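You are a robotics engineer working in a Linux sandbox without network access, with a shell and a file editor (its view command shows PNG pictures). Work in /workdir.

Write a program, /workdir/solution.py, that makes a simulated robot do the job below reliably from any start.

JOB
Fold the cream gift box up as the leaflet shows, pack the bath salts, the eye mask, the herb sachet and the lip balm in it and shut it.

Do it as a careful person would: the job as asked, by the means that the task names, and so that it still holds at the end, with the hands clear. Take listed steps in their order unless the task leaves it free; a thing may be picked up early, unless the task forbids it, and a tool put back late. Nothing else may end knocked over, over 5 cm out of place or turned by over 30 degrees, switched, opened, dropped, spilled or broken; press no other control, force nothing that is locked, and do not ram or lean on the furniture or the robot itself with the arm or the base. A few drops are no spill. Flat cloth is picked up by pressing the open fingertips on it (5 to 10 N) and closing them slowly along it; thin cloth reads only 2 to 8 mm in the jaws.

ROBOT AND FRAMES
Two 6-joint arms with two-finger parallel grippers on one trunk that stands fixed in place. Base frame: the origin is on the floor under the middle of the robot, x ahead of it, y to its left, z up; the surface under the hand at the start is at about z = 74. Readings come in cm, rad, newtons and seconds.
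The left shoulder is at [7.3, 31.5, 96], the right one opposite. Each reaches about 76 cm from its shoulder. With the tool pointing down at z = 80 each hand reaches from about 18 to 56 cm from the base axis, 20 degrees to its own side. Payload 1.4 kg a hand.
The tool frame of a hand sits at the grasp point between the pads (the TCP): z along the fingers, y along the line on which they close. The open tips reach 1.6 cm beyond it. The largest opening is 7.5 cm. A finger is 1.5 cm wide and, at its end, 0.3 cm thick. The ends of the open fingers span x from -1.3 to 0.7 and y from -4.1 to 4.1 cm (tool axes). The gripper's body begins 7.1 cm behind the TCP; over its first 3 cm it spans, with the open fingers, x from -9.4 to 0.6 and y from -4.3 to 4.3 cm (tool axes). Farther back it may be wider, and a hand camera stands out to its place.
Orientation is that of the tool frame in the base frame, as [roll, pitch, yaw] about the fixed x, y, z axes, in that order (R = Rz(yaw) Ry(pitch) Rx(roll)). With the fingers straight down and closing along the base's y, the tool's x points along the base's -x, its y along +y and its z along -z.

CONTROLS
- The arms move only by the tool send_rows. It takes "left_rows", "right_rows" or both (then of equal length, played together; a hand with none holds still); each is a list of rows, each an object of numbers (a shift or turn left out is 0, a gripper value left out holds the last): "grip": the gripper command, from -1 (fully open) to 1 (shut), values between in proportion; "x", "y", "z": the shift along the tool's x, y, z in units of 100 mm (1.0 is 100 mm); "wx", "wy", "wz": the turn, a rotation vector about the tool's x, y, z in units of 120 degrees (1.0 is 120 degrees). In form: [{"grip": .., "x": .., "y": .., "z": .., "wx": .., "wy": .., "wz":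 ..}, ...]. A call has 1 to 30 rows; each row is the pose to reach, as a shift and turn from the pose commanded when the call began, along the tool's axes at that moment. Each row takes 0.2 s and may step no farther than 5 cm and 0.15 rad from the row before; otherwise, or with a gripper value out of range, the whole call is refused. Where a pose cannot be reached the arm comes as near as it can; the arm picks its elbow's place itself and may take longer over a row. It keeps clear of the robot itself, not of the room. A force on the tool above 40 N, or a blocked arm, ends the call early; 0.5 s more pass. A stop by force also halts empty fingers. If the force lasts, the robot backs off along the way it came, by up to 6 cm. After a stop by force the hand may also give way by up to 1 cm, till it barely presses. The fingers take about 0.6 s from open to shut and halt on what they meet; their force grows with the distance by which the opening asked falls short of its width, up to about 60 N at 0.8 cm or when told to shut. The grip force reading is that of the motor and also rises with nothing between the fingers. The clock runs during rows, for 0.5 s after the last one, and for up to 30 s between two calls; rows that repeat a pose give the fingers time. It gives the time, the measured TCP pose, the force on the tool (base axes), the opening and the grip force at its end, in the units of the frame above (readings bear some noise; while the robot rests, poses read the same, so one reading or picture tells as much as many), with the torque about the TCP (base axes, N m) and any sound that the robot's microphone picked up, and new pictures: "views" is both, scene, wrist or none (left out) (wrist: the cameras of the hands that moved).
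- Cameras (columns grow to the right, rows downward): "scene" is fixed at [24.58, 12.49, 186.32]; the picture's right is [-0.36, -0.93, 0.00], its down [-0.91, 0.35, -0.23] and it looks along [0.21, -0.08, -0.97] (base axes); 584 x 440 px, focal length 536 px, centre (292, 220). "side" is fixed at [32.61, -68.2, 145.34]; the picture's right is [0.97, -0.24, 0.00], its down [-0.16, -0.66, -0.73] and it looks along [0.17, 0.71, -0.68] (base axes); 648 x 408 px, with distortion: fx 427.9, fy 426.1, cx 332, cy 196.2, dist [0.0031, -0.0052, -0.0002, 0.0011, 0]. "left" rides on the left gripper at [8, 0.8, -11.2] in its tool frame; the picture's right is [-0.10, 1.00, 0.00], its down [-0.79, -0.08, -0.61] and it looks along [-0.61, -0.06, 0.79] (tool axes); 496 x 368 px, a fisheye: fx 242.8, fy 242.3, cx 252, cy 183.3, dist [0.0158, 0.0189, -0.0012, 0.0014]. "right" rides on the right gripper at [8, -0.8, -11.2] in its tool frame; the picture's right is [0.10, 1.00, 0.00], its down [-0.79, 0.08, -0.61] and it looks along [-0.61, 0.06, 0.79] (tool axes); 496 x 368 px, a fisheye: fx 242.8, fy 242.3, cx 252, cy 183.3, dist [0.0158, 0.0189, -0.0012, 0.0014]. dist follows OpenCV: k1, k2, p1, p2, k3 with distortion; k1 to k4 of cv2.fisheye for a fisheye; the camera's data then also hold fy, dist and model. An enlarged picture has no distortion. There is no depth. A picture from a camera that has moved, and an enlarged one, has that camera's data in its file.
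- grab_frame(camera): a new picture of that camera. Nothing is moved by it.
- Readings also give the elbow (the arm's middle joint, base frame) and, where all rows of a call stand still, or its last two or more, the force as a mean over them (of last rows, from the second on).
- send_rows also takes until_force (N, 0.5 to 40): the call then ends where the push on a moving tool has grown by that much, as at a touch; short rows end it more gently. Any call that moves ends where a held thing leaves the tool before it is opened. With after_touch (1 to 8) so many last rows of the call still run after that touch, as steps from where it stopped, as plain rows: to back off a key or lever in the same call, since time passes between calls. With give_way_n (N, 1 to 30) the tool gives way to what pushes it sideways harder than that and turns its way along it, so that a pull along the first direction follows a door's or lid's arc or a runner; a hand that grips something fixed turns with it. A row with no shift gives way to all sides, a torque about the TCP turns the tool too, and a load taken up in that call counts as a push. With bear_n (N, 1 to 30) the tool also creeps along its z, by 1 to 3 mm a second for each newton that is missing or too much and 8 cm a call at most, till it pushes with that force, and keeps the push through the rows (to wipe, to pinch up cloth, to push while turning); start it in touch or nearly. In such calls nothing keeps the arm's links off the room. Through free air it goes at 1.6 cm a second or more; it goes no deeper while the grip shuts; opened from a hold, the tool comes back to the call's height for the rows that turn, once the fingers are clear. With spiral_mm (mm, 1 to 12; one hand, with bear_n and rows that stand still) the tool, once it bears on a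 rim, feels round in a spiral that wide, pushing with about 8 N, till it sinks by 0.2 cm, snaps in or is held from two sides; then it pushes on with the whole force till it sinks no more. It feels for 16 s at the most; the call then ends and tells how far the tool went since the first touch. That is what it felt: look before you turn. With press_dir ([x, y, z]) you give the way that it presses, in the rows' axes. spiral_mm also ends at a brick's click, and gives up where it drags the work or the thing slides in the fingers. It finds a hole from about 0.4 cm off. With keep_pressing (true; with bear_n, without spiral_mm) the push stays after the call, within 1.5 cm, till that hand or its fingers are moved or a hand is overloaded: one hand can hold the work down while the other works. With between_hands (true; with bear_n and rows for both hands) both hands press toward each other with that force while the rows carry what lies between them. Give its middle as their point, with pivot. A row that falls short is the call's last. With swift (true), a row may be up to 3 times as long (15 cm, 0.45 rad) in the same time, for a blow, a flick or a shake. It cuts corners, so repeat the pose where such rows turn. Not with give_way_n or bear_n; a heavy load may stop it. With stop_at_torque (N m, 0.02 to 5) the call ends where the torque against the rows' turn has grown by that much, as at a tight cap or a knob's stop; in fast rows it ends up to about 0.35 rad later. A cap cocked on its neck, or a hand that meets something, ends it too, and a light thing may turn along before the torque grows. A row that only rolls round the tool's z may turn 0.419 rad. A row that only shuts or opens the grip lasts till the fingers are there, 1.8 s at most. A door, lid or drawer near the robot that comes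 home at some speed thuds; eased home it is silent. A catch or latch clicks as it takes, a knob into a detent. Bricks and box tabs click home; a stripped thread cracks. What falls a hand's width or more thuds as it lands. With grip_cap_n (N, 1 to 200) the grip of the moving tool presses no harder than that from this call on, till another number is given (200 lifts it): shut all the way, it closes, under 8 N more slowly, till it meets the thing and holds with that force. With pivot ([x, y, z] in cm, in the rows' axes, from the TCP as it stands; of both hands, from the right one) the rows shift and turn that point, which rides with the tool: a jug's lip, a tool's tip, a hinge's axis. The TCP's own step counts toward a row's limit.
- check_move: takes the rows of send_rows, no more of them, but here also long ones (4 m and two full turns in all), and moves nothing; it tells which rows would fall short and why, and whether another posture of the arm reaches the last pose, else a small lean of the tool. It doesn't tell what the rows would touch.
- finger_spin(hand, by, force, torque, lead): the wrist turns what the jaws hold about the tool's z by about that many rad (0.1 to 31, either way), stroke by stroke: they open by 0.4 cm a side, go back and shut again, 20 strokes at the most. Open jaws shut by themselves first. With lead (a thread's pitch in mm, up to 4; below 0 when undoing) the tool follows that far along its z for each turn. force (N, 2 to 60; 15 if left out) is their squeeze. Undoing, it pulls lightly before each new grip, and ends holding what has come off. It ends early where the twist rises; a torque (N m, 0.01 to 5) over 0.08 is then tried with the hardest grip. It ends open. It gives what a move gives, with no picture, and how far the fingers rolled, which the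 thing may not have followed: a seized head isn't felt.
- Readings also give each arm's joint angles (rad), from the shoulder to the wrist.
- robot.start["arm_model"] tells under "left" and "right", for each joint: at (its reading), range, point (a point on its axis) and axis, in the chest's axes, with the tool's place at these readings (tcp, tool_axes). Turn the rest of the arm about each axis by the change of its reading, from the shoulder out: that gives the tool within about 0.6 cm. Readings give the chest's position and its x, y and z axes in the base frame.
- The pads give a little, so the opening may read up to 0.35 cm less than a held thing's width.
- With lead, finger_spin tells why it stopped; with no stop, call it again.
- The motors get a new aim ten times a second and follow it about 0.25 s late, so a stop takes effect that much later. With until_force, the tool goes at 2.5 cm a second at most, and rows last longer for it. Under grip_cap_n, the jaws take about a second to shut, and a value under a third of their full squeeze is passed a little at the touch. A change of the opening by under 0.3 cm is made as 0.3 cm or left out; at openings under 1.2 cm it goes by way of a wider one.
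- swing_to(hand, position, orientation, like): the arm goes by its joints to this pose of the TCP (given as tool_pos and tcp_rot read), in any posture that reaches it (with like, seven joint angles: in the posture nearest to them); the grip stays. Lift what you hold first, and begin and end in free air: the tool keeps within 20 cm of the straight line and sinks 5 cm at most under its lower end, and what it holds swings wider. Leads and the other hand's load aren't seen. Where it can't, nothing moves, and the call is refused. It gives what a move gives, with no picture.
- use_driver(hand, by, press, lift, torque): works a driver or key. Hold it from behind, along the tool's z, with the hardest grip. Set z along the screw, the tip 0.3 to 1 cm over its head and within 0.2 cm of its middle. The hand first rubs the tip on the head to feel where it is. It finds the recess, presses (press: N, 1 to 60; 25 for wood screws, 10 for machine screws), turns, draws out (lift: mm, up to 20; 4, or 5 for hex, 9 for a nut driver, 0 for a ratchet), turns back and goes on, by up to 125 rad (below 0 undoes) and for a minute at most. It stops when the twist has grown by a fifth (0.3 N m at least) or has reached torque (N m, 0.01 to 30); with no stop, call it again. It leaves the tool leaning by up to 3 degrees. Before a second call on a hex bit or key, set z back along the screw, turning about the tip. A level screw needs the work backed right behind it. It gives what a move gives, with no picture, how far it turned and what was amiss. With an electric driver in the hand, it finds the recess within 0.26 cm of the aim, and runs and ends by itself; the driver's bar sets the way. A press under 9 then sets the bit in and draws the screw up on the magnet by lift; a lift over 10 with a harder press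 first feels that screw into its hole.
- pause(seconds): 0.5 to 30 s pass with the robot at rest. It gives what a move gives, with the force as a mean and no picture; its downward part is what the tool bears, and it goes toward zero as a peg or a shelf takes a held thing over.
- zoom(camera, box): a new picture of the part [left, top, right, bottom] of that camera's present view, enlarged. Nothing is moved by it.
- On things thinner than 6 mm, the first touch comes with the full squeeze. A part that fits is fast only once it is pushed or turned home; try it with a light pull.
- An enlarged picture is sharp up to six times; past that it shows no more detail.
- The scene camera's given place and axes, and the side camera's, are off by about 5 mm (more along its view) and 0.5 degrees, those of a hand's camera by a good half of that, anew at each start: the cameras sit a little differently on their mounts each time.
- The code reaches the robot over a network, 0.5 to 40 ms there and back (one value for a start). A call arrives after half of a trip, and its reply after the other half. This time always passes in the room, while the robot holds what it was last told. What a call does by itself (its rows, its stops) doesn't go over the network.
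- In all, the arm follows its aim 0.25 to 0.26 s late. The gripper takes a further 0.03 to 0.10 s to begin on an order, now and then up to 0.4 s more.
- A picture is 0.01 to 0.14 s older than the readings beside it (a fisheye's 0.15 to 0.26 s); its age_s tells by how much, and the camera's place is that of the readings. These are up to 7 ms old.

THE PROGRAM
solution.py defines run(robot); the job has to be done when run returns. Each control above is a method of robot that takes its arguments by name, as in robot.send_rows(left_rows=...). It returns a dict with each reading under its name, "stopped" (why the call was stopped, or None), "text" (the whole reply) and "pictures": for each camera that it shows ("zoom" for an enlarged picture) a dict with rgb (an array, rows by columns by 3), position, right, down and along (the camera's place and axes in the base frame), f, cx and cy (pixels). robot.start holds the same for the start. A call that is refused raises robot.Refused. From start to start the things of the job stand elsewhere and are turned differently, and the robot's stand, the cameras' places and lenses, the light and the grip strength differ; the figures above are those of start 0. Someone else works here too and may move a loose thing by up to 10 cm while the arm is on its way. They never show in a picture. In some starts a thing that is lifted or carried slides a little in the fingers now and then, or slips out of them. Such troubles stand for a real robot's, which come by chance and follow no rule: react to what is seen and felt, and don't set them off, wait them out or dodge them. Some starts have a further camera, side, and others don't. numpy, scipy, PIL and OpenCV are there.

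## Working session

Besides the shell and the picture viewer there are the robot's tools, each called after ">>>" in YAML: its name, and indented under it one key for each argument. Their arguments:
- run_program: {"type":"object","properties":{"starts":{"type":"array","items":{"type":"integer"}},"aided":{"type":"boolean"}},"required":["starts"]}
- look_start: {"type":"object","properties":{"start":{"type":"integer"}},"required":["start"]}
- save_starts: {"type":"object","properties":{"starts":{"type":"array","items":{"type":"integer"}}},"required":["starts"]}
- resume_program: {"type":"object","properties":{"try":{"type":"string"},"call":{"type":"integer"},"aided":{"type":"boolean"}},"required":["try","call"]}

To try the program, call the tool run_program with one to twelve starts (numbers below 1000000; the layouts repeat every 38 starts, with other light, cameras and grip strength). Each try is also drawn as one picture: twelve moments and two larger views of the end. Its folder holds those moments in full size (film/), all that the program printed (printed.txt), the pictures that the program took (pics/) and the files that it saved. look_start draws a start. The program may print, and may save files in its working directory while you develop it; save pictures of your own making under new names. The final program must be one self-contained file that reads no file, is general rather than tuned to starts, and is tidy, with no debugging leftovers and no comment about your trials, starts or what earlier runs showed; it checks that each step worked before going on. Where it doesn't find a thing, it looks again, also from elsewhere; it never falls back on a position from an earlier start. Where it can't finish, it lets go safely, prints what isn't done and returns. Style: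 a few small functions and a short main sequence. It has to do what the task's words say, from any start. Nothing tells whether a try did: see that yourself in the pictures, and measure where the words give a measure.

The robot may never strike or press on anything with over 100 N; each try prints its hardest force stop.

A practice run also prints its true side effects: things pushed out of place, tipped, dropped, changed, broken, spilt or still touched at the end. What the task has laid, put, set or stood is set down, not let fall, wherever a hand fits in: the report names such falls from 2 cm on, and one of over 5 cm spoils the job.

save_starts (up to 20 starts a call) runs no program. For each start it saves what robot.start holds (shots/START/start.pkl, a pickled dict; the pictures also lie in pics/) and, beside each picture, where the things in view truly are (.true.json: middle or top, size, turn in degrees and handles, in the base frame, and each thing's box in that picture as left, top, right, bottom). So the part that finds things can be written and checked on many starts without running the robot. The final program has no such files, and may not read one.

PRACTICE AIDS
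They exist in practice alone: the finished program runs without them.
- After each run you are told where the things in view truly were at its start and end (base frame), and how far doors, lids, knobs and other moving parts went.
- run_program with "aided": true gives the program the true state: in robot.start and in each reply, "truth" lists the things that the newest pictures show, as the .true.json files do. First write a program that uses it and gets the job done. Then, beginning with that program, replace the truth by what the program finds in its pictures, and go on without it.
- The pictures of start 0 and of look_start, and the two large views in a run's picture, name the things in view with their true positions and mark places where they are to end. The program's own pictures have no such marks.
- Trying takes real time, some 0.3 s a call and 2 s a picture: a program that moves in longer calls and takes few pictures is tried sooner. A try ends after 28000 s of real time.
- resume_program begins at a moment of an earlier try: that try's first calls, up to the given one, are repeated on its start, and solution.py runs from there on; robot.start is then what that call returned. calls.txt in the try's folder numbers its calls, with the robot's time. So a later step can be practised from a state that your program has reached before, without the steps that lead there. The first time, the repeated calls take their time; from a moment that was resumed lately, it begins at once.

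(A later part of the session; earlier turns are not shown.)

```bash
cd /workdir && cp -r src old/src_c19a && wc -l src/*.py && cat tools/mk.py && cat src/m1.py && cat src/dev.py && cat tools/dup.py
```

```text
   166 src/arm.py
    72 src/body.py
    36 src/cam.py
   109 src/dev.py
    13 src/e40.py
    18 src/e41.py
    20 src/e42.py
    17 src/e43.py
    25 src/e44.py
    23 src/e45.py
     9 src/e50.py
     4 src/e60.py
     1 src/edges.py
   247 src/est.py
   473 src/fold.py
   159 src/kin.py
     2 src/m1.py
     4 src/m2.py
    58 src/model.py
   354 src/pack.py
   125 src/place.py
   296 src/plan.py
   164 src/see.py
   181 src/watch.py
  2576 total
"""mk.py main.py [until] [run from]"""
import sys,glob,pickle,base64,py_compile,os
mods=os.environ.get('MODS','kin model cam est see arm body plan watch fold place pack').split()
a=sys.argv[1:]+[None]*4
src=''.join(open(f'/workdir/src/{m}.py').read() for m in mods)+open('/workdir/src/dev.py').read()+'\n'+open('/workdir/src/'+a[0]).read()
state=None
if a[2]:
    M=[]
    for one in a[2].split(','):
        r=one.split(':'); d=sorted(glob.glob('/workdir/runs/%03d_'%int(r[0])+('start'+r[1] if r[1:] else '*')))[0]; M.append(pickle.load(open(d+'/log.pkl','rb'))['marks'][a[3]])
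        print(os.path.basename(d),'call',M[-1]['n'])
    state=base64.b64encode(pickle.dumps(M))
open('/workdir/solution.py','w').write(src+f'\nUNTIL={a[1]!r}\nFROM={a[3]!r}\nSTATE={state!r}\n'); py_compile.compile('/workdir/solution.py',doraise=True)
TODO=[('survey',survey),('ready',get_ready),('sides',fold_sides),('ears',fold_ears),('up',fold_front),('front',roll_front),('back',fold_back),('lid',fold_lid),('check',check_front),('pack',pack),('shut',shut),('home',press_home)]
def run(robot): steps_run(robot,TODO)


import copy, pickle, base64, time, os
ONCE=False
np.set_printoptions(precision=2,suppress=True,linewidth=170)
SHORT={'right side':'side+','left side':'side-','right front ear':'front ear+','left front ear':'front ear-','right back ear':'back ear+','left back ear':'back ear-','front wall':'front','wall top':'top','inner wall':'inner','back wall':'back','lid':'lid','right lid wing':'wing+','left lid wing':'wing-','lid flap':'flap'}
import builtins
def print(*a,**k):
    if STATE!='dry': builtins.print(*a,file=open('notes.txt','a'))
    if STATE=='dry' or not str(a[0]).startswith('  '): builtins.print(*a,**k)
class Spy:
    def __init__(s,robot): s.r=robot; s.start=robot.start; s.T={}; s.n=0; s.log=[]; s.Refused=robot.Refused; s.clock=0; s.note(robot.start)
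    def note(s,r):
        s.now={t['name']:t for t in r.get('truth',[])}; s.T.update(s.now); s.clock=r.get('clock',s.clock); s.last=r
        if 'cream gift box lid' in s.now and 'cream gift box back wall' not in s.now and 'cream gift box back wall' in s.T:
            b=s.T['cream gift box']; p=turn(UP,-b['yaw'])@(np.array(s.now['cream gift box lid']['pivot'])-b['centre']); s.T['cream gift box back wall']=dict(s.T['cream gift box back wall'],now=np.degrees(np.arctan2(p[2]-.05,p[1]-7.91)))
        for k,v in r.items():
            if any(w in k for w in('sound','heard','micro','click','thud','out of reach')) or k=='stopped' and v: print('  !!',s.n,k,v)
        if re.search('click|thud|crack',r.get('text','')): print('  !! text',s.n,[l for l in r['text'].split('\n') if re.search('click|thud|crack',l)])
        s.log.append({'n':s.n,**{k:v for k,v in r.items() if k not in('pictures','text')}})
    def __getattr__(s,name):
        def f(**kw):
            r=getattr(s.r,name)(**kw); s.n+=1; s.note(r); return r
        return f
    def angles(s,T=None): return {SHORT[n[15:]]:t['now'] for n,t in (T or s.now).items() if 'now' in t and n[15:] in SHORT}
def brief(d): return ' '.join(f"{k.replace(' ear','E').replace('front','f').replace('back','b').replace('side','s')}={v:.0f}" for k,v in d.items() if abs(v)>.5)
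def true_edge(start):
    t=next(t for t in start['truth'] if t['name']=='cream gift box'); return EDGES[min(EDGES,key=lambda k:np.hypot(k[0]-t['centre'][0],k[1]-t['centre'][1]))]
class Dev(Work):
    verbose=True
    def __init__(s,robot):
        Work.__init__(s,Spy(robot)); s.views=[]; s.marks={}; s.t0=time.time()
        if STATE and STATE!='dry':
            d=min(pickle.loads(base64.b64decode(STATE)),key=lambda d:sum(np.abs(a.read_pose-v['read_pose']).sum() for a,v in zip(s.arms,d['arms']))); s.belief.x,s.belief.P,s.robot.n,s.robot.T=d['x'],d['P'],d['n'],d['T']
            for a,v in zip(s.arms,d['arms']): a.__dict__.update(v)
            s.__dict__.update(d['more']); s.holder=next((a for a in s.arms if a.hand==d['holder']),None)
    def state(s):
        more={k:copy.copy(v) for k,v in s.__dict__.items() if k in('edge','gifts','board','packed','things','tints','expected')}; more['scene']={k:v for k,v in s.scene.items() if k!='rgb'}
        return dict(holder=s.holder and s.holder.hand,x=s.belief.x.copy(),P=s.belief.P.copy(),n=s.robot.n,T=dict(s.robot.T),arms=[{k:v for k,v in a.__dict__.items() if k not in('robot','belief','partner')} for a in s.arms],more=more)
    def errors(s,names=()):
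        t=s.robot.T.get('cream gift box')
        if not t: return brief(s.belief.angles)
        A=s.robot.angles(s.robot.T); B=s.belief.angles; e=s.belief['box'][:2]-t['centre'][:2]
        return f"off {e[0]:.1f} {e[1]:.1f} {(np.degrees(s.belief['box'][3])-t['yaw']+180)%360-180:.1f} "+' '.join(f"{brief({k:1})[:-2]}={B[k]:.0f}({A[k]:.0f})" for k in A if k in names or abs(A[k]-B[k])>4)
    def mark(s,name):
        s.marks[name]=s.state(); s.save()
        print(f'== {name} {s.robot.n} t={s.robot.clock:.0f}'); print('  ==',f'real {time.time()-s.t0:.0f} cpu {time.process_time():.0f}',s.belief['box'][[0,1,3]]*[1,1,57.3],s.errors(),'|',brief(s.robot.angles(s.robot.T)))
    def save(s): pickle.dump(dict(log=s.robot.log,marks=s.marks,views=s.views,joints=JOINTS),open('log.pkl','wb'))
    def local(s,a): return carry(inverse(s.belief.box),a.pose[:3,3])
    def note(s,arm,step,force):
        if s.verbose:
            A=s.robot.angles(s.robot.T); print('    ',s.robot.n,' '.join(f"{v:.0f}>{A.get(k,np.nan):.0f}" for k,v in step.angles.items()),*([f"| s {A.get('side+',np.nan):.0f} {A.get('side-',np.nan):.0f} e {A.get('front ear+',np.nan):.0f} {A.get('front ear-',np.nan):.0f} w {arm.width}"] if 'inner' in step.angles else []),s.local(arm),'lack',s.belief.box[:3,:3].T@arm.lack,'F',force.round(1))
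    def true_gift(s,name): t=s.robot.T.get(name,dict(centre=[0,0,0],yaw=0)); return np.array([*t['centre'],np.radians(t['yaw'])])
def after(name,report):
    f=globals()[name]
    def g(*a,**k): r=f(*a,**k); report(r,*a); return r
    globals()[name]=g
W=None; SHARES=[]
after('seen',lambda v,w,pic,arm=None:w.views.append(dict(w.state(),hand=arm and arm.hand,pic={k:v for k,v in pic.items() if k!='rgb'},jpg=None if STATE=='dry' else cv2.imencode('.jpg',pic['rgb'],[cv2.IMWRITE_JPEG_QUALITY,93,cv2.IMWRITE_JPEG_SAMPLING_FACTOR,cv2.IMWRITE_JPEG_SAMPLING_FACTOR_444])[1])))
after('fit_box',lambda r,v:SHARES.append(round(float(r),2)))
_locate=locate
def locate(w,views,*a):
    arm=views[-1].arm; was=arm and w.local(arm); SHARES.clear(); r=_locate(w,views,*a); print('  locate',w.robot.n,SHARES,f'moved {r:.1f}',*([arm.hand,w.local(arm)-was] if arm else []),w.errors()); return r
_look=look
def look(w,arm=None,away=False): e=w.expected; _look(w,arm,away); print('  look',w.robot.n,'expected',brief(e),'|',w.errors(e))
after('find_gift',lambda r,v,name,g:W and print('  gift',W.robot.n,name,v.name,np.array(v.area),r if r is None else (r-W.true_gift(name)+[0,0,0,np.pi/2])%[1e9,1e9,1e9,np.pi]*[0,0,0,57.3]+[*(r-W.true_gift(name))[:3],-90]))
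after('find_in_hand',lambda r,v,name,held:W and print('  in hand',name,'seen',r[:3,3],r[:3,2],'planned',held[:3,3],held[:3,2],'true',(inverse(placed(W.true_gift(name)))@v.arm.pose)[:3,3],W.robot.T.get(name,{}).get('tilt')))
def true_box(w): t=w.robot.T.get('cream gift box',dict(centre=[0,0],yaw=0)); return placed([*t['centre'][:2],74,np.radians(t['yaw'])])
after('room_beside',lambda r,w,name:print('  room',name,f'{r:.1f}',carry(inverse(w.belief.box),w.gifts[name][:3]),'true',carry(inverse(true_box(w)),w.true_gift(name)[:3]),w.robot.T.get(name,{}).get('tilt')))


_share=share_out
def share_out(*a):
    t=time.time(); c,*p=_share(*a)
    if c<UNFIT: print(f'  plan {c:.1f} at',a[0].belief['box'][[0,1,3]]*[1,1,57.3],p[0].hand,p[1],'pin',*(['stay'] if p[2] is None else [p[2]] if isinstance(p[2],tuple) else [p[2][:2,3],(-p[2][:3,2]).round(2),p[2][:3,0].round(1)]),f'{time.time()-t:.1f}s')
    return c,*p
_slide=slide
def slide(work,place):
    r=_slide(work,place); print('  slid',r,place*[1,1,1,57.3],work.belief['box']*[1,1,1,57.3]); return r
def steps_run(robot,todo):
    global W
    W=w=Dev(robot); names=[n for n,_ in todo]
    try:
        for name,f in todo[names.index(FROM)+1 if FROM else 0:]:
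            (f(w) if ONCE else persist(w,f)); w.mark(name)
            if name==UNTIL: break
    except Trouble as e: print('TROUBLE',e); w.mark('trouble')
    finally: w.save()


def explain(work,hand,q,width,others=()):
    B=arm_balls(hand,q,width); g=gaps_to_panels(B,work.panels({})); k=np.unravel_index(g.argmin(),g.shape)
    return f"margin {np.minimum(q-JOINT_LOW,JOINT_HIGH-q)} panel {list(PANELS)[k[0]]} ball {k[1]} {g.min():.1f} table {(B[:,2]-B[:,3]-TABLE).min():.1f} things {gap_between(B,work.things):.1f} trunk {gaps_to_ledge(B[:-LINKS],1,TRUNK_FRONT,TRUNK_TOP).min():.1f} other {[round(gap_between(B[:-4],o),1) for o in others]}"
_travel=travel
def travel(work,arm,pose,*a):
    try: _travel(work,arm,pose,*a)
    except Trouble as e:
        if 'clear way' in str(e):
            for T in(arm.goal,pose): print('   ',T[:3,3],explain(work,arm.hand,joints_for(arm.hand,T),arm.width,[bulk(arm.partner)]))
        raise

_play=Arm.play; JOINTS=[]
def play(a,steps,**o):
    before=joints_for(a.hand,a.read_pose); _play(a,steps,**o)
    JOINTS.append((a.robot.n,a.hand,before,joints_for(a.hand,a.read_pose),joints_for(a.hand,a.aim),a.wanted,a.lead,a.push,a.force))
Arm.play=play
EDGES={(47.1, -4.6): 29.6, (46.4, -1.6): 24.6, (36.0, -15.1): 23.8, (48.0, -33.9): 28.6, (52.8, -7.5): 32.8, (42.6, -17.1): 23.8, (40.0, -19.8): 23.4, (51.0, -16.0): 29.2, (29.3, -6.5): 18.3, (49.5, -14.8): 26.4, (42.8, -19.5): 28.9, (33.0, -10.9): 18.2, (45.4, -19.2): 29.4, (43.2, -8.8): 29.6, (35.9, -18.1): 19.8, (41.4, -5.6): 28.6, (45.7, -14.6): 34.0, (38.4, -18.6): 24.2, (46.5, -20.7): 34.0, (48.1, -12.8): 27.8, (42.8, -7.9): 26.8, (43.5, -28.6): 27.2, (43.4, -2.5): 27.8, (53.4, -23.9): 33.8, (53.6, -25.0): 38.4, (38.9, -16.5): 19.0, (51.0, -20.1): 33.6, (35.2, -18.2): 19.6, (47.2, -3.9): 28.8, (35.6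, -18.7): 22.2, (47.5, -8.5): 24.8, (52.5, -17.9): 29.0, (41.0, -9.7): 24.4, (45.6, -23.3): 29.0, (43.6, -20.2): 23.6, (42.0, -22.7): 23.8, (46.5, -4.2): 33.4, (34.3, -6.1): 19.6}
_sq=square_ears
def square_ears(w): print('  square',w.robot.n); _sq(w); print('  squared',w.robot.n,w.errors(BACK_EARS))
import ast,collections,re,sys
mods='kin model cam est see arm body plan watch fold place pack'.split()+sys.argv[1:]
src=''.join(open(f'/workdir/src/{m}.py').read() for m in mods); t=ast.parse(src); names=[]
for n in t.body:
    if isinstance(n,(ast.FunctionDef,ast.ClassDef)): names.append(n.name)
    elif isinstance(n,ast.Assign): names+=[x.id for tt in n.targets for x in ast.walk(tt) if isinstance(x,ast.Name)]
    elif isinstance(n,(ast.Import,ast.ImportFrom)): names+=[a.asname or a.name for a in n.names]
print('twice',[k for k,v in collections.Counter(names).items() if v>1])
used=collections.Counter([x.id for x in ast.walk(t) if isinstance(x,ast.Name) and isinstance(x.ctx,ast.Load)])
print('unused',[k for k in names if not used[k]])
attrs=collections.Counter(x.attr for x in ast.walk(t) if isinstance(x,ast.Attribute) and isinstance(x.ctx,ast.Load))
print('unused methods',[m.name for n in t.body if isinstance(n,ast.ClassDef) for m in n.body if isinstance(m,ast.FunctionDef) and not attrs[m.name] and not m.name.startswith('__')])
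print('unused attrs',{x.attr for x in ast.walk(t) if isinstance(x,ast.Attribute) and isinstance(x.ctx,ast.Store) and not attrs[x.attr]})
```

```bash
cd /workdir && cat src/kin.py src/model.py src/cam.py
```

```text
import re
from collections import namedtuple
from contextlib import contextmanager, suppress
from functools import lru_cache, partial
from itertools import chain, islice, permutations, product

import numpy as np
import cv2
from scipy.spatial.distance import cdist
from scipy.spatial.transform import Rotation

# ---------------------------------------------------------------- geometry
# Lengths are in cm. A hand's pose is a 4 x 4 matrix: the tool's axes, placed at the fingertips.

UP = np.array([0.0, 0.0, 1.0])


def unit(v):
    v = np.asarray(v, float)
    return v / (np.linalg.norm(v) + 1e-12)


def cross(a, b):
    return np.array([a[1] * b[2] - a[2] * b[1], a[2] * b[0] - a[0] * b[2], a[0] * b[1] - a[1] * b[0]])


def rotation(vector):
    return cv2.Rodrigues(np.asarray(vector, float))[0]


def rotvec(R):
    return Rotation.from_matrix(R).as_rotvec()


def turn(axis, degrees):
    return rotation(unit(axis) * np.radians(degrees))


def heading(degrees):
    return np.array([np.cos(np.radians(degrees)), np.sin(np.radians(degrees)), 0.0])


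def rigid(R, t):
    T = np.eye(4)
    T[:3, :3], T[:3, 3] = R, t
    return T


def placed(place):
    """The pose of something that stands at x, y, z and is turned about the upright."""
    return rigid(rotation(place[3] * UP), place[:3])


def nudge(six):
    return rigid(rotation(six[3:]), six[:3])


def inverse(T):
    return rigid(T[:3, :3].T, -T[:3, :3].T @ T[:3, 3])


def carry(T, points):
    return np.asarray(points, float) @ T[:3, :3].T + T[:3, 3]


def shifted(T, by):
    return rigid(T[:3, :3], T[:3, 3] + by)


def at_height(T, z):
    return shifted(T, (z - T[2, 3]) * UP)


def between(A, B, part):
    R = A[:3, :3] @ rotation(part * rotvec(A[:3, :3].T @ B[:3, :3]))
    return rigid(R, A[:3, 3] + part * (B[:3, 3] - A[:3, 3]))


def apart(A, B):
    """Distance (cm) and angle (rad) between two poses."""
    return np.linalg.norm(B[:3, 3] - A[:3, 3]), np.linalg.norm(rotvec(A[:3, :3].T @ B[:3, :3]))


def frame(z, x):
    """Tool axes with the fingers along z and the hand camera towards x."""
    z = unit(z)
    x = unit(np.asarray(x, float) - z * np.dot(x, z))
    return np.column_stack([x, cross(z, x), z])


def lean(towards, tilt, camera):
    """Tool axes pointing down with the camera on one heading, then leant over towards another (degrees)."""
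    return turn(cross(UP, heading(towards)), tilt) @ frame(-UP, heading(camera))


# ---------------------------------------------------------------- the arms

SIDE = {"left": 1.0, "right": -1.0}
TIP = 1.6
ARM_BASE = np.array([6.0, -30.0, 96.0])
JOINT_LOW = np.array([-2.583, -1.536, 0.35, -1.536, 0.035, -2.059])
JOINT_HIGH = np.array([3.019, 2.059, 3.054, 1.536, 3.107, 2.059])


def forward(hand, q):
    """The hand's pose at these joint angles, and a point and the axis of each joint. The left arm is a mirror image."""
    mirror = np.array([1.0, -SIDE[hand], 1.0])
    out, n = heading(np.degrees(q[0])), heading(np.degrees(q[0]) + 90)

    def along(pitch):
        return np.sin(pitch) * out + np.cos(pitch) * UP

    shoulder = ARM_BASE + 2.0 * out
    elbow = shoulder + 26.4 * along(q[1])
    fore = elbow + 24.5 * along(q[1] + q[2]) - 6.0 * along(q[1] + q[2] + np.pi / 2)
    u = along(q[1] + q[2] + q[3])
    wrist = fore + 7.4 * u
    z, x0 = np.cos(q[4]) * n + np.sin(q[4]) * u, cross(n, u)
    x = np.cos(q[5]) * x0 + np.sin(q[5]) * cross(z, x0)
    pose = rigid(frame(z * mirror, x * mirror), (wrist + (16.63 + TIP) * z + 4.4 * x) * mirror)
    points = np.array([ARM_BASE, shoulder, elbow, fore, wrist, wrist]) * mirror
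    return pose, points, np.array([UP, n, n, n, x0, z]) * mirror * mirror[1]


def joints_for(hand, pose):
    """Joint angles for a pose; where it is too far away, the elbow's angle falls below its range."""
    mirror = np.array([1.0, -SIDE[hand], 1.0])
    x, z = pose[:3, 0] * mirror, pose[:3, 2] * mirror
    wrist = pose[:3, 3] * mirror - (16.63 + TIP) * z - 4.4 * x - ARM_BASE
    q1 = np.arctan2(wrist[1], wrist[0])
    out, n = heading(np.degrees(q1)), heading(np.degrees(q1) + 90)
    pitch = np.arctan2(z @ out, z[2])
    u = np.sin(pitch) * out + np.cos(pitch) * UP
    r, h = (wrist - 7.4 * u) @ out - 2.0, wrist[2] - 7.4 * u[2]
    a, b = 26.4, np.hypot(24.5, 6.0)
    c = (r * r + h * h - a * a - b * b) / (2 * a * b)
    bend = np.arccos(np.clip(c, -1, 1))
    q2 = np.arctan2(r, h) - np.arctan2(b * np.sin(bend), a + b * np.cos(bend))
    q3 = bend + np.arctan2(6.0, 24.5) - max(0.0, c - 1)
    q4 = (pitch - q2 - q3 + np.pi) % (2 * np.pi) - np.pi
    x0 = cross(n, u)
    return np.array([q1, q2, q3, q4, np.arccos(np.clip(z @ n, -1, 1)), np.arctan2(cross(x0, x) @ z, x0 @ x)])


def joint_margin(hand, pose):
    """How far (rad) a pose lies inside the joints' ranges; negative where it can't be reached."""
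    q = joints_for(hand, pose)
    return float(np.minimum(q - JOINT_LOW, JOINT_HIGH - q).min())


def jacobian(hand, q):
    """Shift (cm) and turn of the fingertips for a radian of each joint."""
    pose, points, axes = forward(hand, q)
    return np.vstack([np.cross(axes, pose[:3, 3] - points).T, axes.T])


def wrench(force, arm=(0, 0, 0)):
    """A force that acts this far from the middle of the fingertips, and its moment."""
    return np.concatenate([force, cross(arm, force)])


# ---------------------------------------------------------------- the box
# Box frame (cm): origin under the middle of the floor, x to its right side, y to the lid, z up.

TABLE = 74.0
CARD = 0.3


def mirrored(half):
    return half + [(-x, y) for x, y in reversed(half)]


def box_panels():
    """name: (parent, a point of the crease, the way out from the crease, outline in the flat blank)"""
    panels = {
        "floor": (None, (0, 0), (0, 0), mirrored([(8.65, -7.91), (8.65, 7.91)])),
        "front": ("floor", (0, -7.91), (0, -1), mirrored([(8.62, -7.91), (8.77, -8.4), (8.77, -12.81)])),
        "top": ("front", (0, -12.81), (0, -1), mirrored([(8.33, -12.81), (8.33, -13.5)])),
        "inner": ("top", (0, -13.5), (0, -1), mirrored([(8.32, -13.5), (8.03, -18.08), (6.5, -18.08), (6.2, -18.38),
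                                                       (3.22, -18.38), (2.95, -18.08)])),
        "back": ("floor", (0, 7.91), (0, 1), mirrored([(8.6, 7.91), (8.6, 12.81)])),
        "lid": ("back", (0, 12.81), (0, 1), mirrored([(8.22, 12.81), (8.22, 27.6)])),
        "flap": ("lid", (0, 27.6), (0, 1), mirrored([(7.68, 27.6), (6.5, 31.62)])),
    }
    for s, tag in ((1, "+"), (-1, "-")):
        for name, parent, at, out, outline in (
            ("side", "floor", (8.65, 0), (1, 0), [(8.65, -7.57), (13.5, -7.57), (13.5, 7.57), (8.65, 7.57)]),
            ("front ear", "side" + tag, (0, -7.57), (0, -1),
             [(8.95, -7.57), (8.95, -13.45), (12.28, -13.45), (13.3, -11.43), (13.3, -7.57)]),
            ("back ear", "side" + tag, (0, 7.57), (0, 1),
             [(8.95, 7.57), (13.28, 7.57), (13.28, 11.2), (12.26, 13.17), (8.95, 13.17)]),
            ("wing", "lid", (8.2, 0), (1, 0), [(8.2, 13.44), (8.95, 13.6), (9.75, 14.12), (10.6, 15.05), (11.4, 16.25),
                                               (12.22, 17.88), (12.22, 25.25), (8.2, 26.86)]),
        ):
            panels[name + tag] = (parent, (s * at[0], at[1]), (s * out[0], out[1]), [(s * x, y) for x, y in outline])
    return panels


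PANELS = box_panels()
SLOTS = [[(s * 2.9, -7.45), (s * 6.55, -7.45), (s * 6.55, -6.96), (s * 2.9, -6.96)] for s in (1, -1)]


BOARD = np.array([13.0, 30.0, 1.2])         # the gifts lie in a row along it
Gift = namedtuple("Gift", "size hue")
GIFTS = {"bath salts": Gift((6.6, 4.4, 2.0), 149), "eye mask": Gift((7.0, 4.2, 1.8), 192),
         "herb sachet": Gift((6.4, 4.4, 1.8), 256), "lip balm": Gift((6.2, 3.0, 2.0), 336)}


def folded(angles):
    """For each panel, the map from the flat blank to the box frame at these crease angles (degrees)."""
    maps = {"floor": np.eye(4)}
    for name, (parent, at, out, _) in PANELS.items():
        if parent:
            R = rotation(np.radians(angles.get(name, 0.0)) * np.array([out[1], -out[0], 0]))
            pivot = np.array([*at, CARD / 2])
            maps[name] = maps[parent] @ rigid(R, pivot - R @ pivot)
    return maps


# ---------------------------------------------------------------- cameras

def camera_pose(pic):
    return rigid(np.column_stack([pic["right"], pic["down"], pic["along"]]), pic["position"])


def pixels(pic, c):
    """Pixel indices (column, row) of points given in the camera's own axes."""
    z = np.maximum(c[..., 2], 1e-6)
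    if pic.get("model") == "fisheye":
        r = np.hypot(c[..., 0], c[..., 1]) + 1e-9
        a = np.minimum(np.arctan2(r, c[..., 2]), 1.5)
        k = pic["dist"]
        scale = a * (1 + a ** 2 * (k[0] + a ** 2 * (k[1] + a ** 2 * (k[2] + a ** 2 * k[3])))) / r
        x, y = c[..., 0] * scale, c[..., 1] * scale
    else:
        x, y = c[..., 0] / z, c[..., 1] / z
    return np.stack([x * pic["f"] + pic["cx"] - 0.5, y * pic.get("fy", pic["f"]) + pic["cy"] - 0.5], -1)


def rays(pic):
    """The direction in which each pixel looks, in the camera's own axes."""
    v, u = np.indices(pic["rgb"].shape[:2]) + 0.5
    x, y = (u - pic["cx"]) / pic["f"], (v - pic["cy"]) / pic["f"]
    r = np.hypot(x, y) + 1e-9
    z = r / np.tan(r / np.polyval([*pic["dist"][::-1], 1], r ** 2)) if pic.get("model") == "fisheye" else np.ones_like(r)
    return np.dstack([x, y, z])


def sample(image, uv, border=cv2.BORDER_REPLICATE):
    uv = np.asarray(uv, np.float32)
    flat = uv.reshape(-1, uv.shape[-2], 2) if uv.ndim > 2 else uv[None]
    out = cv2.remap(image, flat, None, cv2.INTER_LINEAR, borderMode=border)
    return out.reshape(uv.shape[:-1] + image.shape[2:])
```

```bash
cd /workdir && cat src/est.py src/see.py
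```

```text
# ---------------------------------------------------------------- what is known, and how well

CREASES = [name for name in PANELS if name != "floor"]
MOUNT = [0.3] * 3 + [0.007] * 3
OFFSETS = [0.017, 0.028, 0.035, 0.05, 0.03, 0.04]
PLAY = [0.004, 0.005, 0.005, 0.005, 0.004, 0.004]       # how far the joints' offsets stray from their usual ones
SPREAD = {"left": OFFSETS, "right": OFFSETS, "left camera": MOUNT, "right camera": MOUNT,
          "scene camera": [0.4, 0.4, 1.2, 0.006, 0.006, 0.001], "sway": [0.08] * 3 + [0.004] * 3,
          "box": [2.0, 2.0, 0.05, 0.1], "creases": [0.2] * len(CREASES), "usual left": OFFSETS, "usual right": OFFSETS}


class Belief:
    """Kalman estimate of the joints' offsets, the cameras' mounts, the box's place and its creases' angles."""

    def __init__(self):
        ends = np.cumsum([len(s) for s in SPREAD.values()])
        self.index = {name: np.arange(end - len(s), end) for (name, s), end in zip(SPREAD.items(), ends)}
        self.index.update({name: self.index["creases"][[k]] for k, name in enumerate(CREASES)})
        self.x = np.zeros(ends[-1])
        self.P = np.diag(np.concatenate(list(SPREAD.values())) ** 2)

    def __getitem__(self, name):
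        return self.x[self.index[name]]

    def assume(self, name, value, spread):
        i = self.index[name]
        self.x[i], self.P[i, :], self.P[:, i] = value, 0, 0
        self.P[i, i] = np.square(spread)

    def doubt(self, name, spread):
        self.P[self.index[name], self.index[name]] += np.square(spread)

    def stray(self, hand):
        """In a new posture, the joints' offsets are the usual ones again, within their play."""
        i, usual = self.index[hand], self.index["usual " + hand]
        self.x[i], self.P[i, :] = self.x[usual], self.P[usual, :]
        self.P[:, i] = self.P[:, usual]
        self.doubt(hand, PLAY)

    def slopes(self, predict, names):
        """The prediction, and how it changes with each of the unknowns named."""
        base = predict()
        J = np.zeros((*base.shape, len(self.x)))
        for i in np.concatenate([self.index[name] for name in names]):
            self.x[i] += 1e-4
            J[..., i] = (predict() - base) / 1e-4
            self.x[i] -= 1e-4
        return base, J

    def fuse(self, before, J, miss, noise, slack, worth=1.0):
        """One step of a robust update of the estimate `before`. Returns the covariance that goes with it."""
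        miss = miss + J @ (self.x - before)
        step, prior = self.x - before, np.linalg.inv(self.P)
        for wide in (4.0, 2.0, 1.0, 1.0):
            weight = worth / noise ** 2 / (1 + ((miss - J @ step) / (wide * np.maximum(slack, noise))) ** 2)
            P = np.linalg.inv(prior + J.T @ (J * weight[:, None]))
            step = P @ J.T @ (weight * miss)
        self.x = before + step
        return P

    def learn(self, predict, names, seen, noise):
        base, J = self.slopes(predict, names)
        spread = np.sqrt(((J @ self.P) * J).sum(1))
        self.P = self.fuse(self.x.copy(), J, seen - base, np.full(len(J), noise), spread)

    @property
    def box(self):
        return placed(self["box"])

    @property
    def angles(self):
        return dict(zip(CREASES, self["creases"]))


CREAM = (0.335, 0.015)


class View:
    """A picture together with the way its camera's true pose follows from the belief."""

    def __init__(self, belief, pic, arm, blockers, tint, edge):
        self.belief, self.pic, self.arm, self.blockers = belief, pic, arm, blockers
        self.name, self.support = arm.hand if arm else "scene", np.zeros(len(CREASES))
        self.q = arm.q if arm else None
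        self.mount = inverse(arm.read_pose) @ camera_pose(pic) if arm else camera_pose(pic)
        self.unknowns = [self.name + " camera", "sway"] + ([self.name] if arm else [])
        rgb = cv2.GaussianBlur(pic["rgb"].astype(np.float32), (0, 0), 0.7)
        self.light = rgb.mean(2)
        self.chroma = (np.log(rgb + 6) @ [[1, -0.5], [0, 1], [-1, -0.5]] - tint).astype(np.float32)
        self.slope = np.dstack(np.gradient(np.log(self.light + 20))[::-1])
        self.table = self.coloured((0, 0), (0.07, 0.05))
        self.cream = self.coloured(CREAM, (0.1, 0.07))
        (ahead, _, up), (x, _, z) = np.moveaxis(rays(pic) @ self.camera()[:3, :3].T, 2, 0), self.camera()[:3, 3]
        self.over_table = ((up < 0) & (ahead * (z - TABLE) > (x - edge) * up)).astype(np.float32)
        self.card = (self.cream - self.table) * self.over_table

    def coloured(self, chroma, tolerance):
        """For each pixel, from 0 to 1, whether it has this warmth and greenness, counted from the table's."""
        off = np.linalg.norm((self.chroma - chroma) / tolerance, axis=2)
        return (np.clip(4 - 3.5 * off, 0, 1) * (self.light > 40)).astype(np.float32)

    def on_hand(self):
        return self.mount @ nudge(self.belief[self.name + " camera"])

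    def camera(self):
        if not self.arm:
            return self.on_hand() @ nudge(self.belief["sway"] * [1, 1, 6, 0, 0, 0.7])
        return self.arm.true_pose(self.q) @ nudge(self.belief["sway"]) @ self.on_hand()

    def pixels(self, points):
        return pixels(self.pic, carry(inverse(self.camera()), points))

    def at(self, image, points):
        """An image's values where these points fall; 0 outside the picture."""
        return sample(image, self.pixels(points), cv2.BORDER_CONSTANT)

    def scale(self, points):
        """Pixels to the cm."""
        return self.pic["f"] / np.linalg.norm(points - self.camera()[:3, 3], axis=-1)

    def shows(self, points):
        """Which points lie in the picture, with no arm in front of them."""
        camera, size = self.camera(), np.array(self.light.shape[::-1])
        local, balls = carry(inverse(camera), points), carry(inverse(camera), self.blockers[:, :3])
        far, uv = np.linalg.norm(local, axis=1)[:, None], pixels(self.pic, local)
        along = np.clip(local / far @ balls.T, 0, far)
        past = np.sqrt(np.maximum((balls ** 2).sum(1) - 2 * along * (local / far @ balls.T) + along ** 2, 0))
        hidden = (past < 1.15 * self.blockers[:, 3] + 0.2) & (np.linalg.norm(balls, axis=1) > self.blockers[:, 3] + 3)
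        return ~hidden.any(1) & np.all((uv > 6) & (uv < size - 6), 1) & (local[:, 2] > 0.4 * far[:, 0])


def outline_samples():
    """Points along the panels' edges in the flat blank: panel number, place and outward direction."""
    found = []
    for k, (_, _, _, outline) in enumerate(PANELS.values()):
        corners = np.array(outline, float)
        sign = np.sign(cv2.contourArea(corners.astype(np.float32), True))
        for a, b in zip(corners, np.roll(corners, -1, 0)):
            along = unit(b - a)
            for s in np.arange(0.3, np.linalg.norm(b - a) - 0.2, 0.5):
                found.append([k, *(a + s * along), CARD / 2, sign * along[1], -sign * along[0], 0])
    found = np.array(found)
    return found[:, 0].astype(int), found[:, 1:4], found[:, 4:]


EDGE_PANEL, EDGE_POINT, EDGE_OUT = outline_samples()
EDGE_WORTH = 0.25       # neighbouring points err alike, so each counts for less


def panel_poses(belief):
    return belief.box @ np.array(list(folded(belief.angles).values()))


def place_points(poses, points):
    return np.einsum("nij,nj->ni", poses[:, :3, :3], points) + poses[:, :3, 3]


def first_hits(poses, eye, points):
    """For rays from the eye through the points, where each first meets a panel (1 is at the point)."""
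    local = (np.vstack([eye, points]) - poses[:, None, :3, 3]) @ poses[:, :3, :3]
    start, ray = local[:, :1], local[:, 1:] - local[:, :1]
    t = (np.reshape([0.02, CARD - 0.02], (2, 1, 1)) - start[..., 2]) / (ray[..., 2] + 1e-9)
    cell = np.clip((start[..., :2] + t[..., None] * ray[..., :2] + 35) * 10, 0, 699).astype(int)
    hit = PANEL_MASKS[np.arange(len(poses))[:, None], cell[..., 1], cell[..., 0]] & (t > 0)
    return np.where(hit, t, np.inf).min((0, 1))


PANEL_MASKS = np.array([cv2.fillPoly(np.zeros((700, 700), np.uint8), [((np.array(o) + 35) * 160 - 8).astype(np.int32)], 1, shift=4)
                        for _, _, _, o in PANELS.values()])


def outlines(view):
    """The edge points that show against the table: panel, place in the blank, and outward direction in the picture."""
    poses, eye = panel_poses(view.belief), view.camera()[:3, 3]
    T = poses[EDGE_PANEL]
    middle = place_points(T, EDGE_POINT)
    local_eye = np.einsum("nji,nj->ni", T[:, :3, :3], eye - middle)
    far_face = -np.sign(local_eye[:, 2]) * np.sign((local_eye * EDGE_OUT).sum(1))
    points = EDGE_POINT + far_face[:, None] * UP * CARD / 2
    along = np.cross(UP, EDGE_OUT)
    across = np.cross(along, local_eye)
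    across *= (np.sign((across * EDGE_OUT).sum(1)) / np.linalg.norm(across, axis=1))[:, None]
    uv = view.pixels(place_points(T, points))
    tangent = view.pixels(place_points(T, points + 0.05 * along)) - uv
    normal = tangent[:, ::-1] * [1, -1] / (np.linalg.norm(tangent, axis=1)[:, None] + 1e-9)
    normal *= np.sign((normal * (view.pixels(place_points(T, points + 0.05 * across)) - uv)).sum(1))[:, None]
    clear = np.all([np.isinf(first_hits(poses, eye, place_points(T, points + gap * across))) for gap in (0.2, 0.7)], 0)
    keep = clear & view.shows(middle) & (sample(view.over_table, uv + 4 * normal) > 0.5)
    return EDGE_PANEL[keep], points[keep], normal[keep]


def nearest_edges(view, uv, normal, reach):
    """How far out along each normal the card ends in the picture, whether it does, and whether it is too dark to tell."""
    s = np.arange(-reach.max() - 3, reach.max() + 3.01, 0.5)
    line = uv[:, None] + normal[:, None] * s[None, :, None]
    warmth = np.mean([sample(view.chroma, line + aside * normal[:, None, ::-1] * [1, -1])[..., 0] for aside in (-2, 0, 2)], 0)
    warmth, light = np.clip(warmth, 0.02, 0.3), sample(view.light, line)
    drop = (warmth[:, :-4] - warmth[:, 4:]) * (np.minimum(light[:, :-4], light[:, 4:]) > 42)
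    k = (drop * (np.abs(s[2:-2]) <= reach[:, None]))[:, 1:-1].argmax(1) + 1
    a, b, c = (drop[np.arange(len(k)), k + d] for d in (-1, 0, 1))
    return s[2:-2][k] + 0.25 * np.clip((a - c) / (a - 2 * b + c - 1e-9), -1, 1), b > 0.08, sample(view.light, uv) < 60


def fit_box(view):
    """Brings the belief in line with the box's outline in a picture. Returns the share of it that was found, and notes
    how well each panel is borne out."""
    belief = view.belief
    belief.assume("sway", 0, SPREAD["sway"])
    before = belief.x.copy()
    for most in (45, 25, 14, 8, 4, 3):
        panel, points, normal = outlines(view)
        if len(panel) < 10:
            return 0.0
        uv, J = belief.slopes(lambda: view.pixels(place_points(panel_poses(belief)[panel], points)),
                              view.unknowns + ["box", "creases"])
        J = np.einsum("ni,nij->nj", normal, J)
        reach = np.clip(2.5 * np.sqrt(((J @ belief.P) * J).sum(1)), 3, most)
        miss, found, dark = nearest_edges(view, uv, normal, reach)
        P = belief.fuse(before, J[found], miss[found], np.ones(found.sum()), reach[found] / 4, EDGE_WORTH)
    belief.P, found = P, found & (np.abs(miss) < 2)
    view.support = np.bincount(panel, np.where(found, 3, dark - 1), len(PANELS))[1:]
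    return found.sum() / ((found | ~dark).sum() + 2)


def fit_fingertips(view):
    """Learns where the hand camera sits from the dark fingertips against the card."""
    half = view.arm.width / 2 + 0.17
    tips = np.array([[0.6, y, 0.03] for y in ((-half, half) if half > 2 else (0.0,))])

    def predict():
        return pixels(view.pic, carry(inverse(view.on_hand()), tips)).ravel()

    seen = []
    for u, v in predict().reshape(-1, 2):
        grid = np.stack(np.meshgrid(u + np.arange(-18, 18, 0.25), v + np.arange(-18, 30, 0.25)), -1)
        patch = sample(view.light, grid)
        dark = patch < np.mean(np.percentile(patch, [5, 70]))
        count, labels = cv2.connectedComponents(dark.astype(np.uint8))
        rows, columns = np.nonzero(labels == np.argmax(np.bincount(labels[-1], dark[-1], count)))
        if np.percentile(patch, 70) < 2 * np.percentile(patch, 5) or not 8 < rows.min() < 150:
            return False
        top = rows < rows.min() + 8
        seen += [grid[rows[top], columns[top], 0].mean(), grid[rows.min(), 0, 1]]
    view.belief.learn(predict, [view.name + " camera"], np.array(seen), 0.5)
    return True


# ---------------------------------------------------------------- reading the creases' angles

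TRUST = 1.5         # how much the likely angles count against the pictures


def lineage(name):
    return [name] + lineage(PANELS[name][0]) if name else []


def covered(image, outlines_in_pixels):
    """The sum of an image over the area within the outlines."""
    mask = np.zeros(image.shape, np.uint8)
    for uv in outlines_in_pixels:
        cv2.fillPoly(mask, [np.round(np.clip(uv, -4000, 4000) * 8).astype(np.int32)], 1, shift=3)
    return cv2.mean(image, mask)[0] * cv2.countNonZero(mask)


def agreement(view, poses, moved):
    """How well a picture bears the panels out: by the card within their outline, and by the edges of the moved ones."""
    eye = view.camera()[:3, 3]
    uv = view.pixels(place_points(poses[EDGE_PANEL], EDGE_POINT))
    area = covered(view.card, [uv[EDGE_PANEL == k] for k in range(len(poses))]) / view.scale(poses[0, :3, 3]) ** 2
    T, out = np.tile(poses[EDGE_PANEL[moved]], (2, 1, 1)), np.tile(EDGE_OUT[moved], (2, 1))
    flat = np.vstack([EDGE_POINT[moved] + face * UP for face in (-CARD / 2, CARD / 2)])
    points = place_points(T, flat)
    seen = (view.shows(points) & (first_hits(poses, eye, place_points(T, flat + 0.12 * out)) > 1)).reshape(2, -1)
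    uv = view.pixels(points)
    along = (view.pixels(place_points(T, flat + 0.1 * np.cross(UP, out))) - uv) * 10
    length, slope = np.linalg.norm(along, axis=1) + 1e-6, sample(view.slope, uv)
    across = (np.abs(slope[:, 0] * along[:, 1] - slope[:, 1] * along[:, 0]) - 2 * np.abs((slope * along).sum(1))) / length
    weight = (seen / np.maximum(seen.sum(0), 1)).ravel() * length / view.scale(points)
    within = view.pixels(place_points(T, flat - 0.6 * out))
    breadth = np.abs(((within - uv) * along[:, ::-1]) @ [1, -1]) / length / view.scale(points)
    return area + weight @ (np.tanh(np.maximum(across, 0) / 0.03) - 0.25 - breadth * (1 - sample(view.cream, within)))


def climb(score, start, spread, rounds=12):
    """The best point near a start, found by drawing ever more narrowly round the best ones so far."""
    random, tried = np.random.default_rng(0), [(score(start), np.array(start))]
    shape = np.diag(np.square(spread) * np.ones(len(start)))
    for _ in range(rounds):
        tried += [(score(x), x) for x in random.multivariate_normal(tried[0][1], shape, 8 * len(start))]
        tried.sort(key=lambda pair: -pair[0])
        shape = 0.3 * shape + np.cov([x for _, x in tried[:3 * len(start)]], rowvar=False)
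    return tried[0]


def read_creases(belief, views, likely):
    """Turns these creases, in thought, from their likely angles to where the pictures agree best with them."""
    names = [name for name in CREASES if name in likely]
    expected = np.array([likely[name] for name in names], float)
    moved = np.array([bool(set(names) & set(lineage(name))) for name in PANELS])[EDGE_PANEL]

    def score(angles):
        poses = belief.box @ np.array(list(folded({**belief.angles, **dict(zip(names, angles))}).values()))
        return sum(agreement(view, poses, moved) for view in views) - TRUST * np.log1p(((angles - expected) / 6) ** 2).sum()

    alone = np.eye(len(names))
    against_next = [one - other for (name, one), (child, other) in product(zip(names, alone), repeat=2) if PANELS[child][0] == name]
    best = expected
    for way in [*alone, *against_next] * min(len(names), 2):
        best = max([best] + [angles for by in range(-120, 121, 3) if np.all(np.abs((angles := best + by * way) - 48) < 64)], key=score)
    for name, angle in zip(names, climb(score, best, 5.0, 4 * min(len(names), 3))[1]):
        belief.assume(name, angle, 2.0)


# ---------------------------------------------------------------- finding things

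LEAFLET = np.array([21.0, 9.65, 26.5])      # it stands like a tent: half its width, half its depth, its height
PAPER = (0.2, 0.0)
CORNERS = np.array(list(product((-0.5, 0.5), repeat=3)))


def plane(xs, ys, z):
    return np.stack(np.meshgrid(xs, ys, [z], indexing="ij"), -1)[:, :, 0]


def table_edge(view):
    """How far ahead the table begins: the clearest line across the picture. The nearest ones may be the robot's trunk, and count for less."""
    xs = np.arange(TRUNK_FRONT, 44, 0.2)
    points = plane(xs, np.arange(-60, 50, 0.5), TABLE)
    shown = view.shows(points.reshape(-1, 3)).reshape(len(xs), -1)
    colour = np.log(sample(view.pic["rgb"], view.pixels(points)) + 10.0)
    steps = [np.linalg.norm(np.median(step[both], 0)) if both.sum() > 20 else 0.0 for step, both in zip(colour[4:] - colour[:-4], shown[4:] & shown[:-4])]
    return xs[2 + np.argmax(np.where(xs[2:-2] < TRUNK_FRONT + 4, 0.22 * np.tanh(np.divide(steps, 0.22)), steps))]


def table_tint(view, edge):
    """The table's colour as this camera shows it."""
    points = plane(edge + np.arange(3, 32), np.arange(-55, 55), TABLE).reshape(-1, 3)
    chroma = view.at(view.chroma, points)[view.shows(points)]
    return np.median(chroma[np.argsort(chroma[:, 0])][len(chroma) // 10:len(chroma) * 3 // 10], 0)


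def best_place(view, image, points, weights, xs, ys, turns, z=TABLE):
    """Where a thing's weighted points show best in an image, and how well (1 at most)."""
    def score(place):
        return view.at(image, carry(placed([*place[:2], z, np.radians(place[2])]), points)) @ weights / np.abs(weights).sum()

    starts = sorted((max(product(xs, ys, [yaw]), key=score) for yaw in turns), key=score)[-3:]
    found, (x, y, yaw) = max((climb(score, start, [1.5, 1.5, 6]) for start in starts), key=lambda pair: pair[0])
    return found, np.array([x, y, z, np.radians(yaw)])


def find_box(view, xs, ys, turns):
    poses = np.array(list(folded(view.belief.angles).values()))[EDGE_PANEL[::3]]
    points = np.vstack([place_points(poses, (EDGE_POINT + out * EDGE_OUT)[::3]) for out in (-2.0, -0.5, 0.5)])
    return best_place(view, view.card, points, np.repeat([1, 1, -1], len(poses)), xs, ys, turns)[1]


def find_leaflet(view, edge):
    """The room that the leaflet takes up."""
    face = [[x, v - 1, v] for x, v in product(np.linspace(-0.96, 0.96, 14), np.linspace(0.03, 0.97, 10))]
    beside = [[x, -1.08, 0] for x in np.linspace(-1, 1, 30)] + [[x, v - 1, v] for x, v in product((-1.04, 1.04), np.linspace(0, 1, 10))]
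    _, place = best_place(view, view.coloured(PAPER, (0.06, 0.05)) - view.table, np.array(face + beside) * LEAFLET,
                          np.repeat([1, -1], [len(face), len(beside)]), edge + np.arange(39, 78, 3), range(-45, 25, 4), range(-130, -49, 10))
    balls = np.array([[x, side * (1 - v), v] for x, side, v in product(np.linspace(-1, 1, 11), (1, -1), np.linspace(0.04, 1, 7))])
    return np.pad(carry(placed(place), balls * (LEAFLET - 1.5)), ((0, 0), (0, 1)), constant_values=2.6)


def gift_image(view, name):
    """1 where a picture has a gift's colour, less for the glare on its top, and -1 for the table, the board or the card."""
    along, across = np.moveaxis(view.chroma @ turn(UP, GIFTS[name].hue)[:2, :2], 2, 0)
    own = np.clip((along - 0.11 - 2.2 * np.abs(across)) / 0.08, 0, 1)
    usual = np.percentile(np.append(view.light[view.table > 0.5], 128), 90)
    glare = np.clip(10 * (view.light / usual - 1.05), 0, 1) * (view.chroma[..., 0] < 0.17)
    return (own + (1 - own) * (0.3 * glare - (1 - glare) * view.coloured((0.17, 0.0), (0.28, 0.09)))).astype(np.float32)


def gift_fit(view, image, pose, size):
    """The number of pixels of a gift's colour within its outline at that pose, less that of the ground."""
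    return covered(image, [cv2.convexHull(view.pixels(carry(pose, CORNERS * np.subtract(size, 0.08))).astype(np.float32))])


def find_gift(view, name, ground):
    """Where a picture shows a gift, if it does. ground(x, y) is the height of what it would lie on."""
    image, size = gift_image(view, name), np.array(GIFTS[name].size)
    points = plane(np.arange(12, 84, 0.5), np.arange(-55, 60, 0.5), TABLE + 2)
    colour = cv2.blur(np.maximum(2 * view.at(image, points) - 1, 0), (9, 9))
    x, y, _ = points.reshape(-1, 3)[colour.argmax()]
    z = ground(x, y) + size[2] / 2
    whole = size[0] * size[1] * view.scale([x, y, z]) ** 2

    def score(place):
        return gift_fit(view, image, placed(place), size) / whole - 0.015 * (place[2] - z) ** 2 - 0.3 * (place[2] - z) ** 4

    share, place = max((climb(score, (x, y, z, yaw), (0.8, 0.8, 0.5 if view.arm else 0.001, 0.4), 16) for yaw in (0, 1, 2)), key=lambda pair: pair[0])
    view.area = share, colour.max()
    return place if share > 0.25 and colour.max() > 0.05 else None


def find_in_hand(view, name, held):
    """The hand's pose in the frame of the gift that it holds, which may have slid or tilted between the pads."""
    image, pose = gift_image(view, name), view.arm.pose

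    def slid(x, z, pitch):
        return held @ rigid(turn([0, 1, 0], 10 * pitch), [x, 0, z])

    def score(by):
        return gift_fit(view, image, pose @ inverse(slid(*by)), GIFTS[name].size) / view.scale(pose[:3, 3]) ** 2 - 1.5 * np.log1p(np.square(by) / 0.25).sum()

    return slid(*climb(score, np.zeros(3), 0.6)[1])
```

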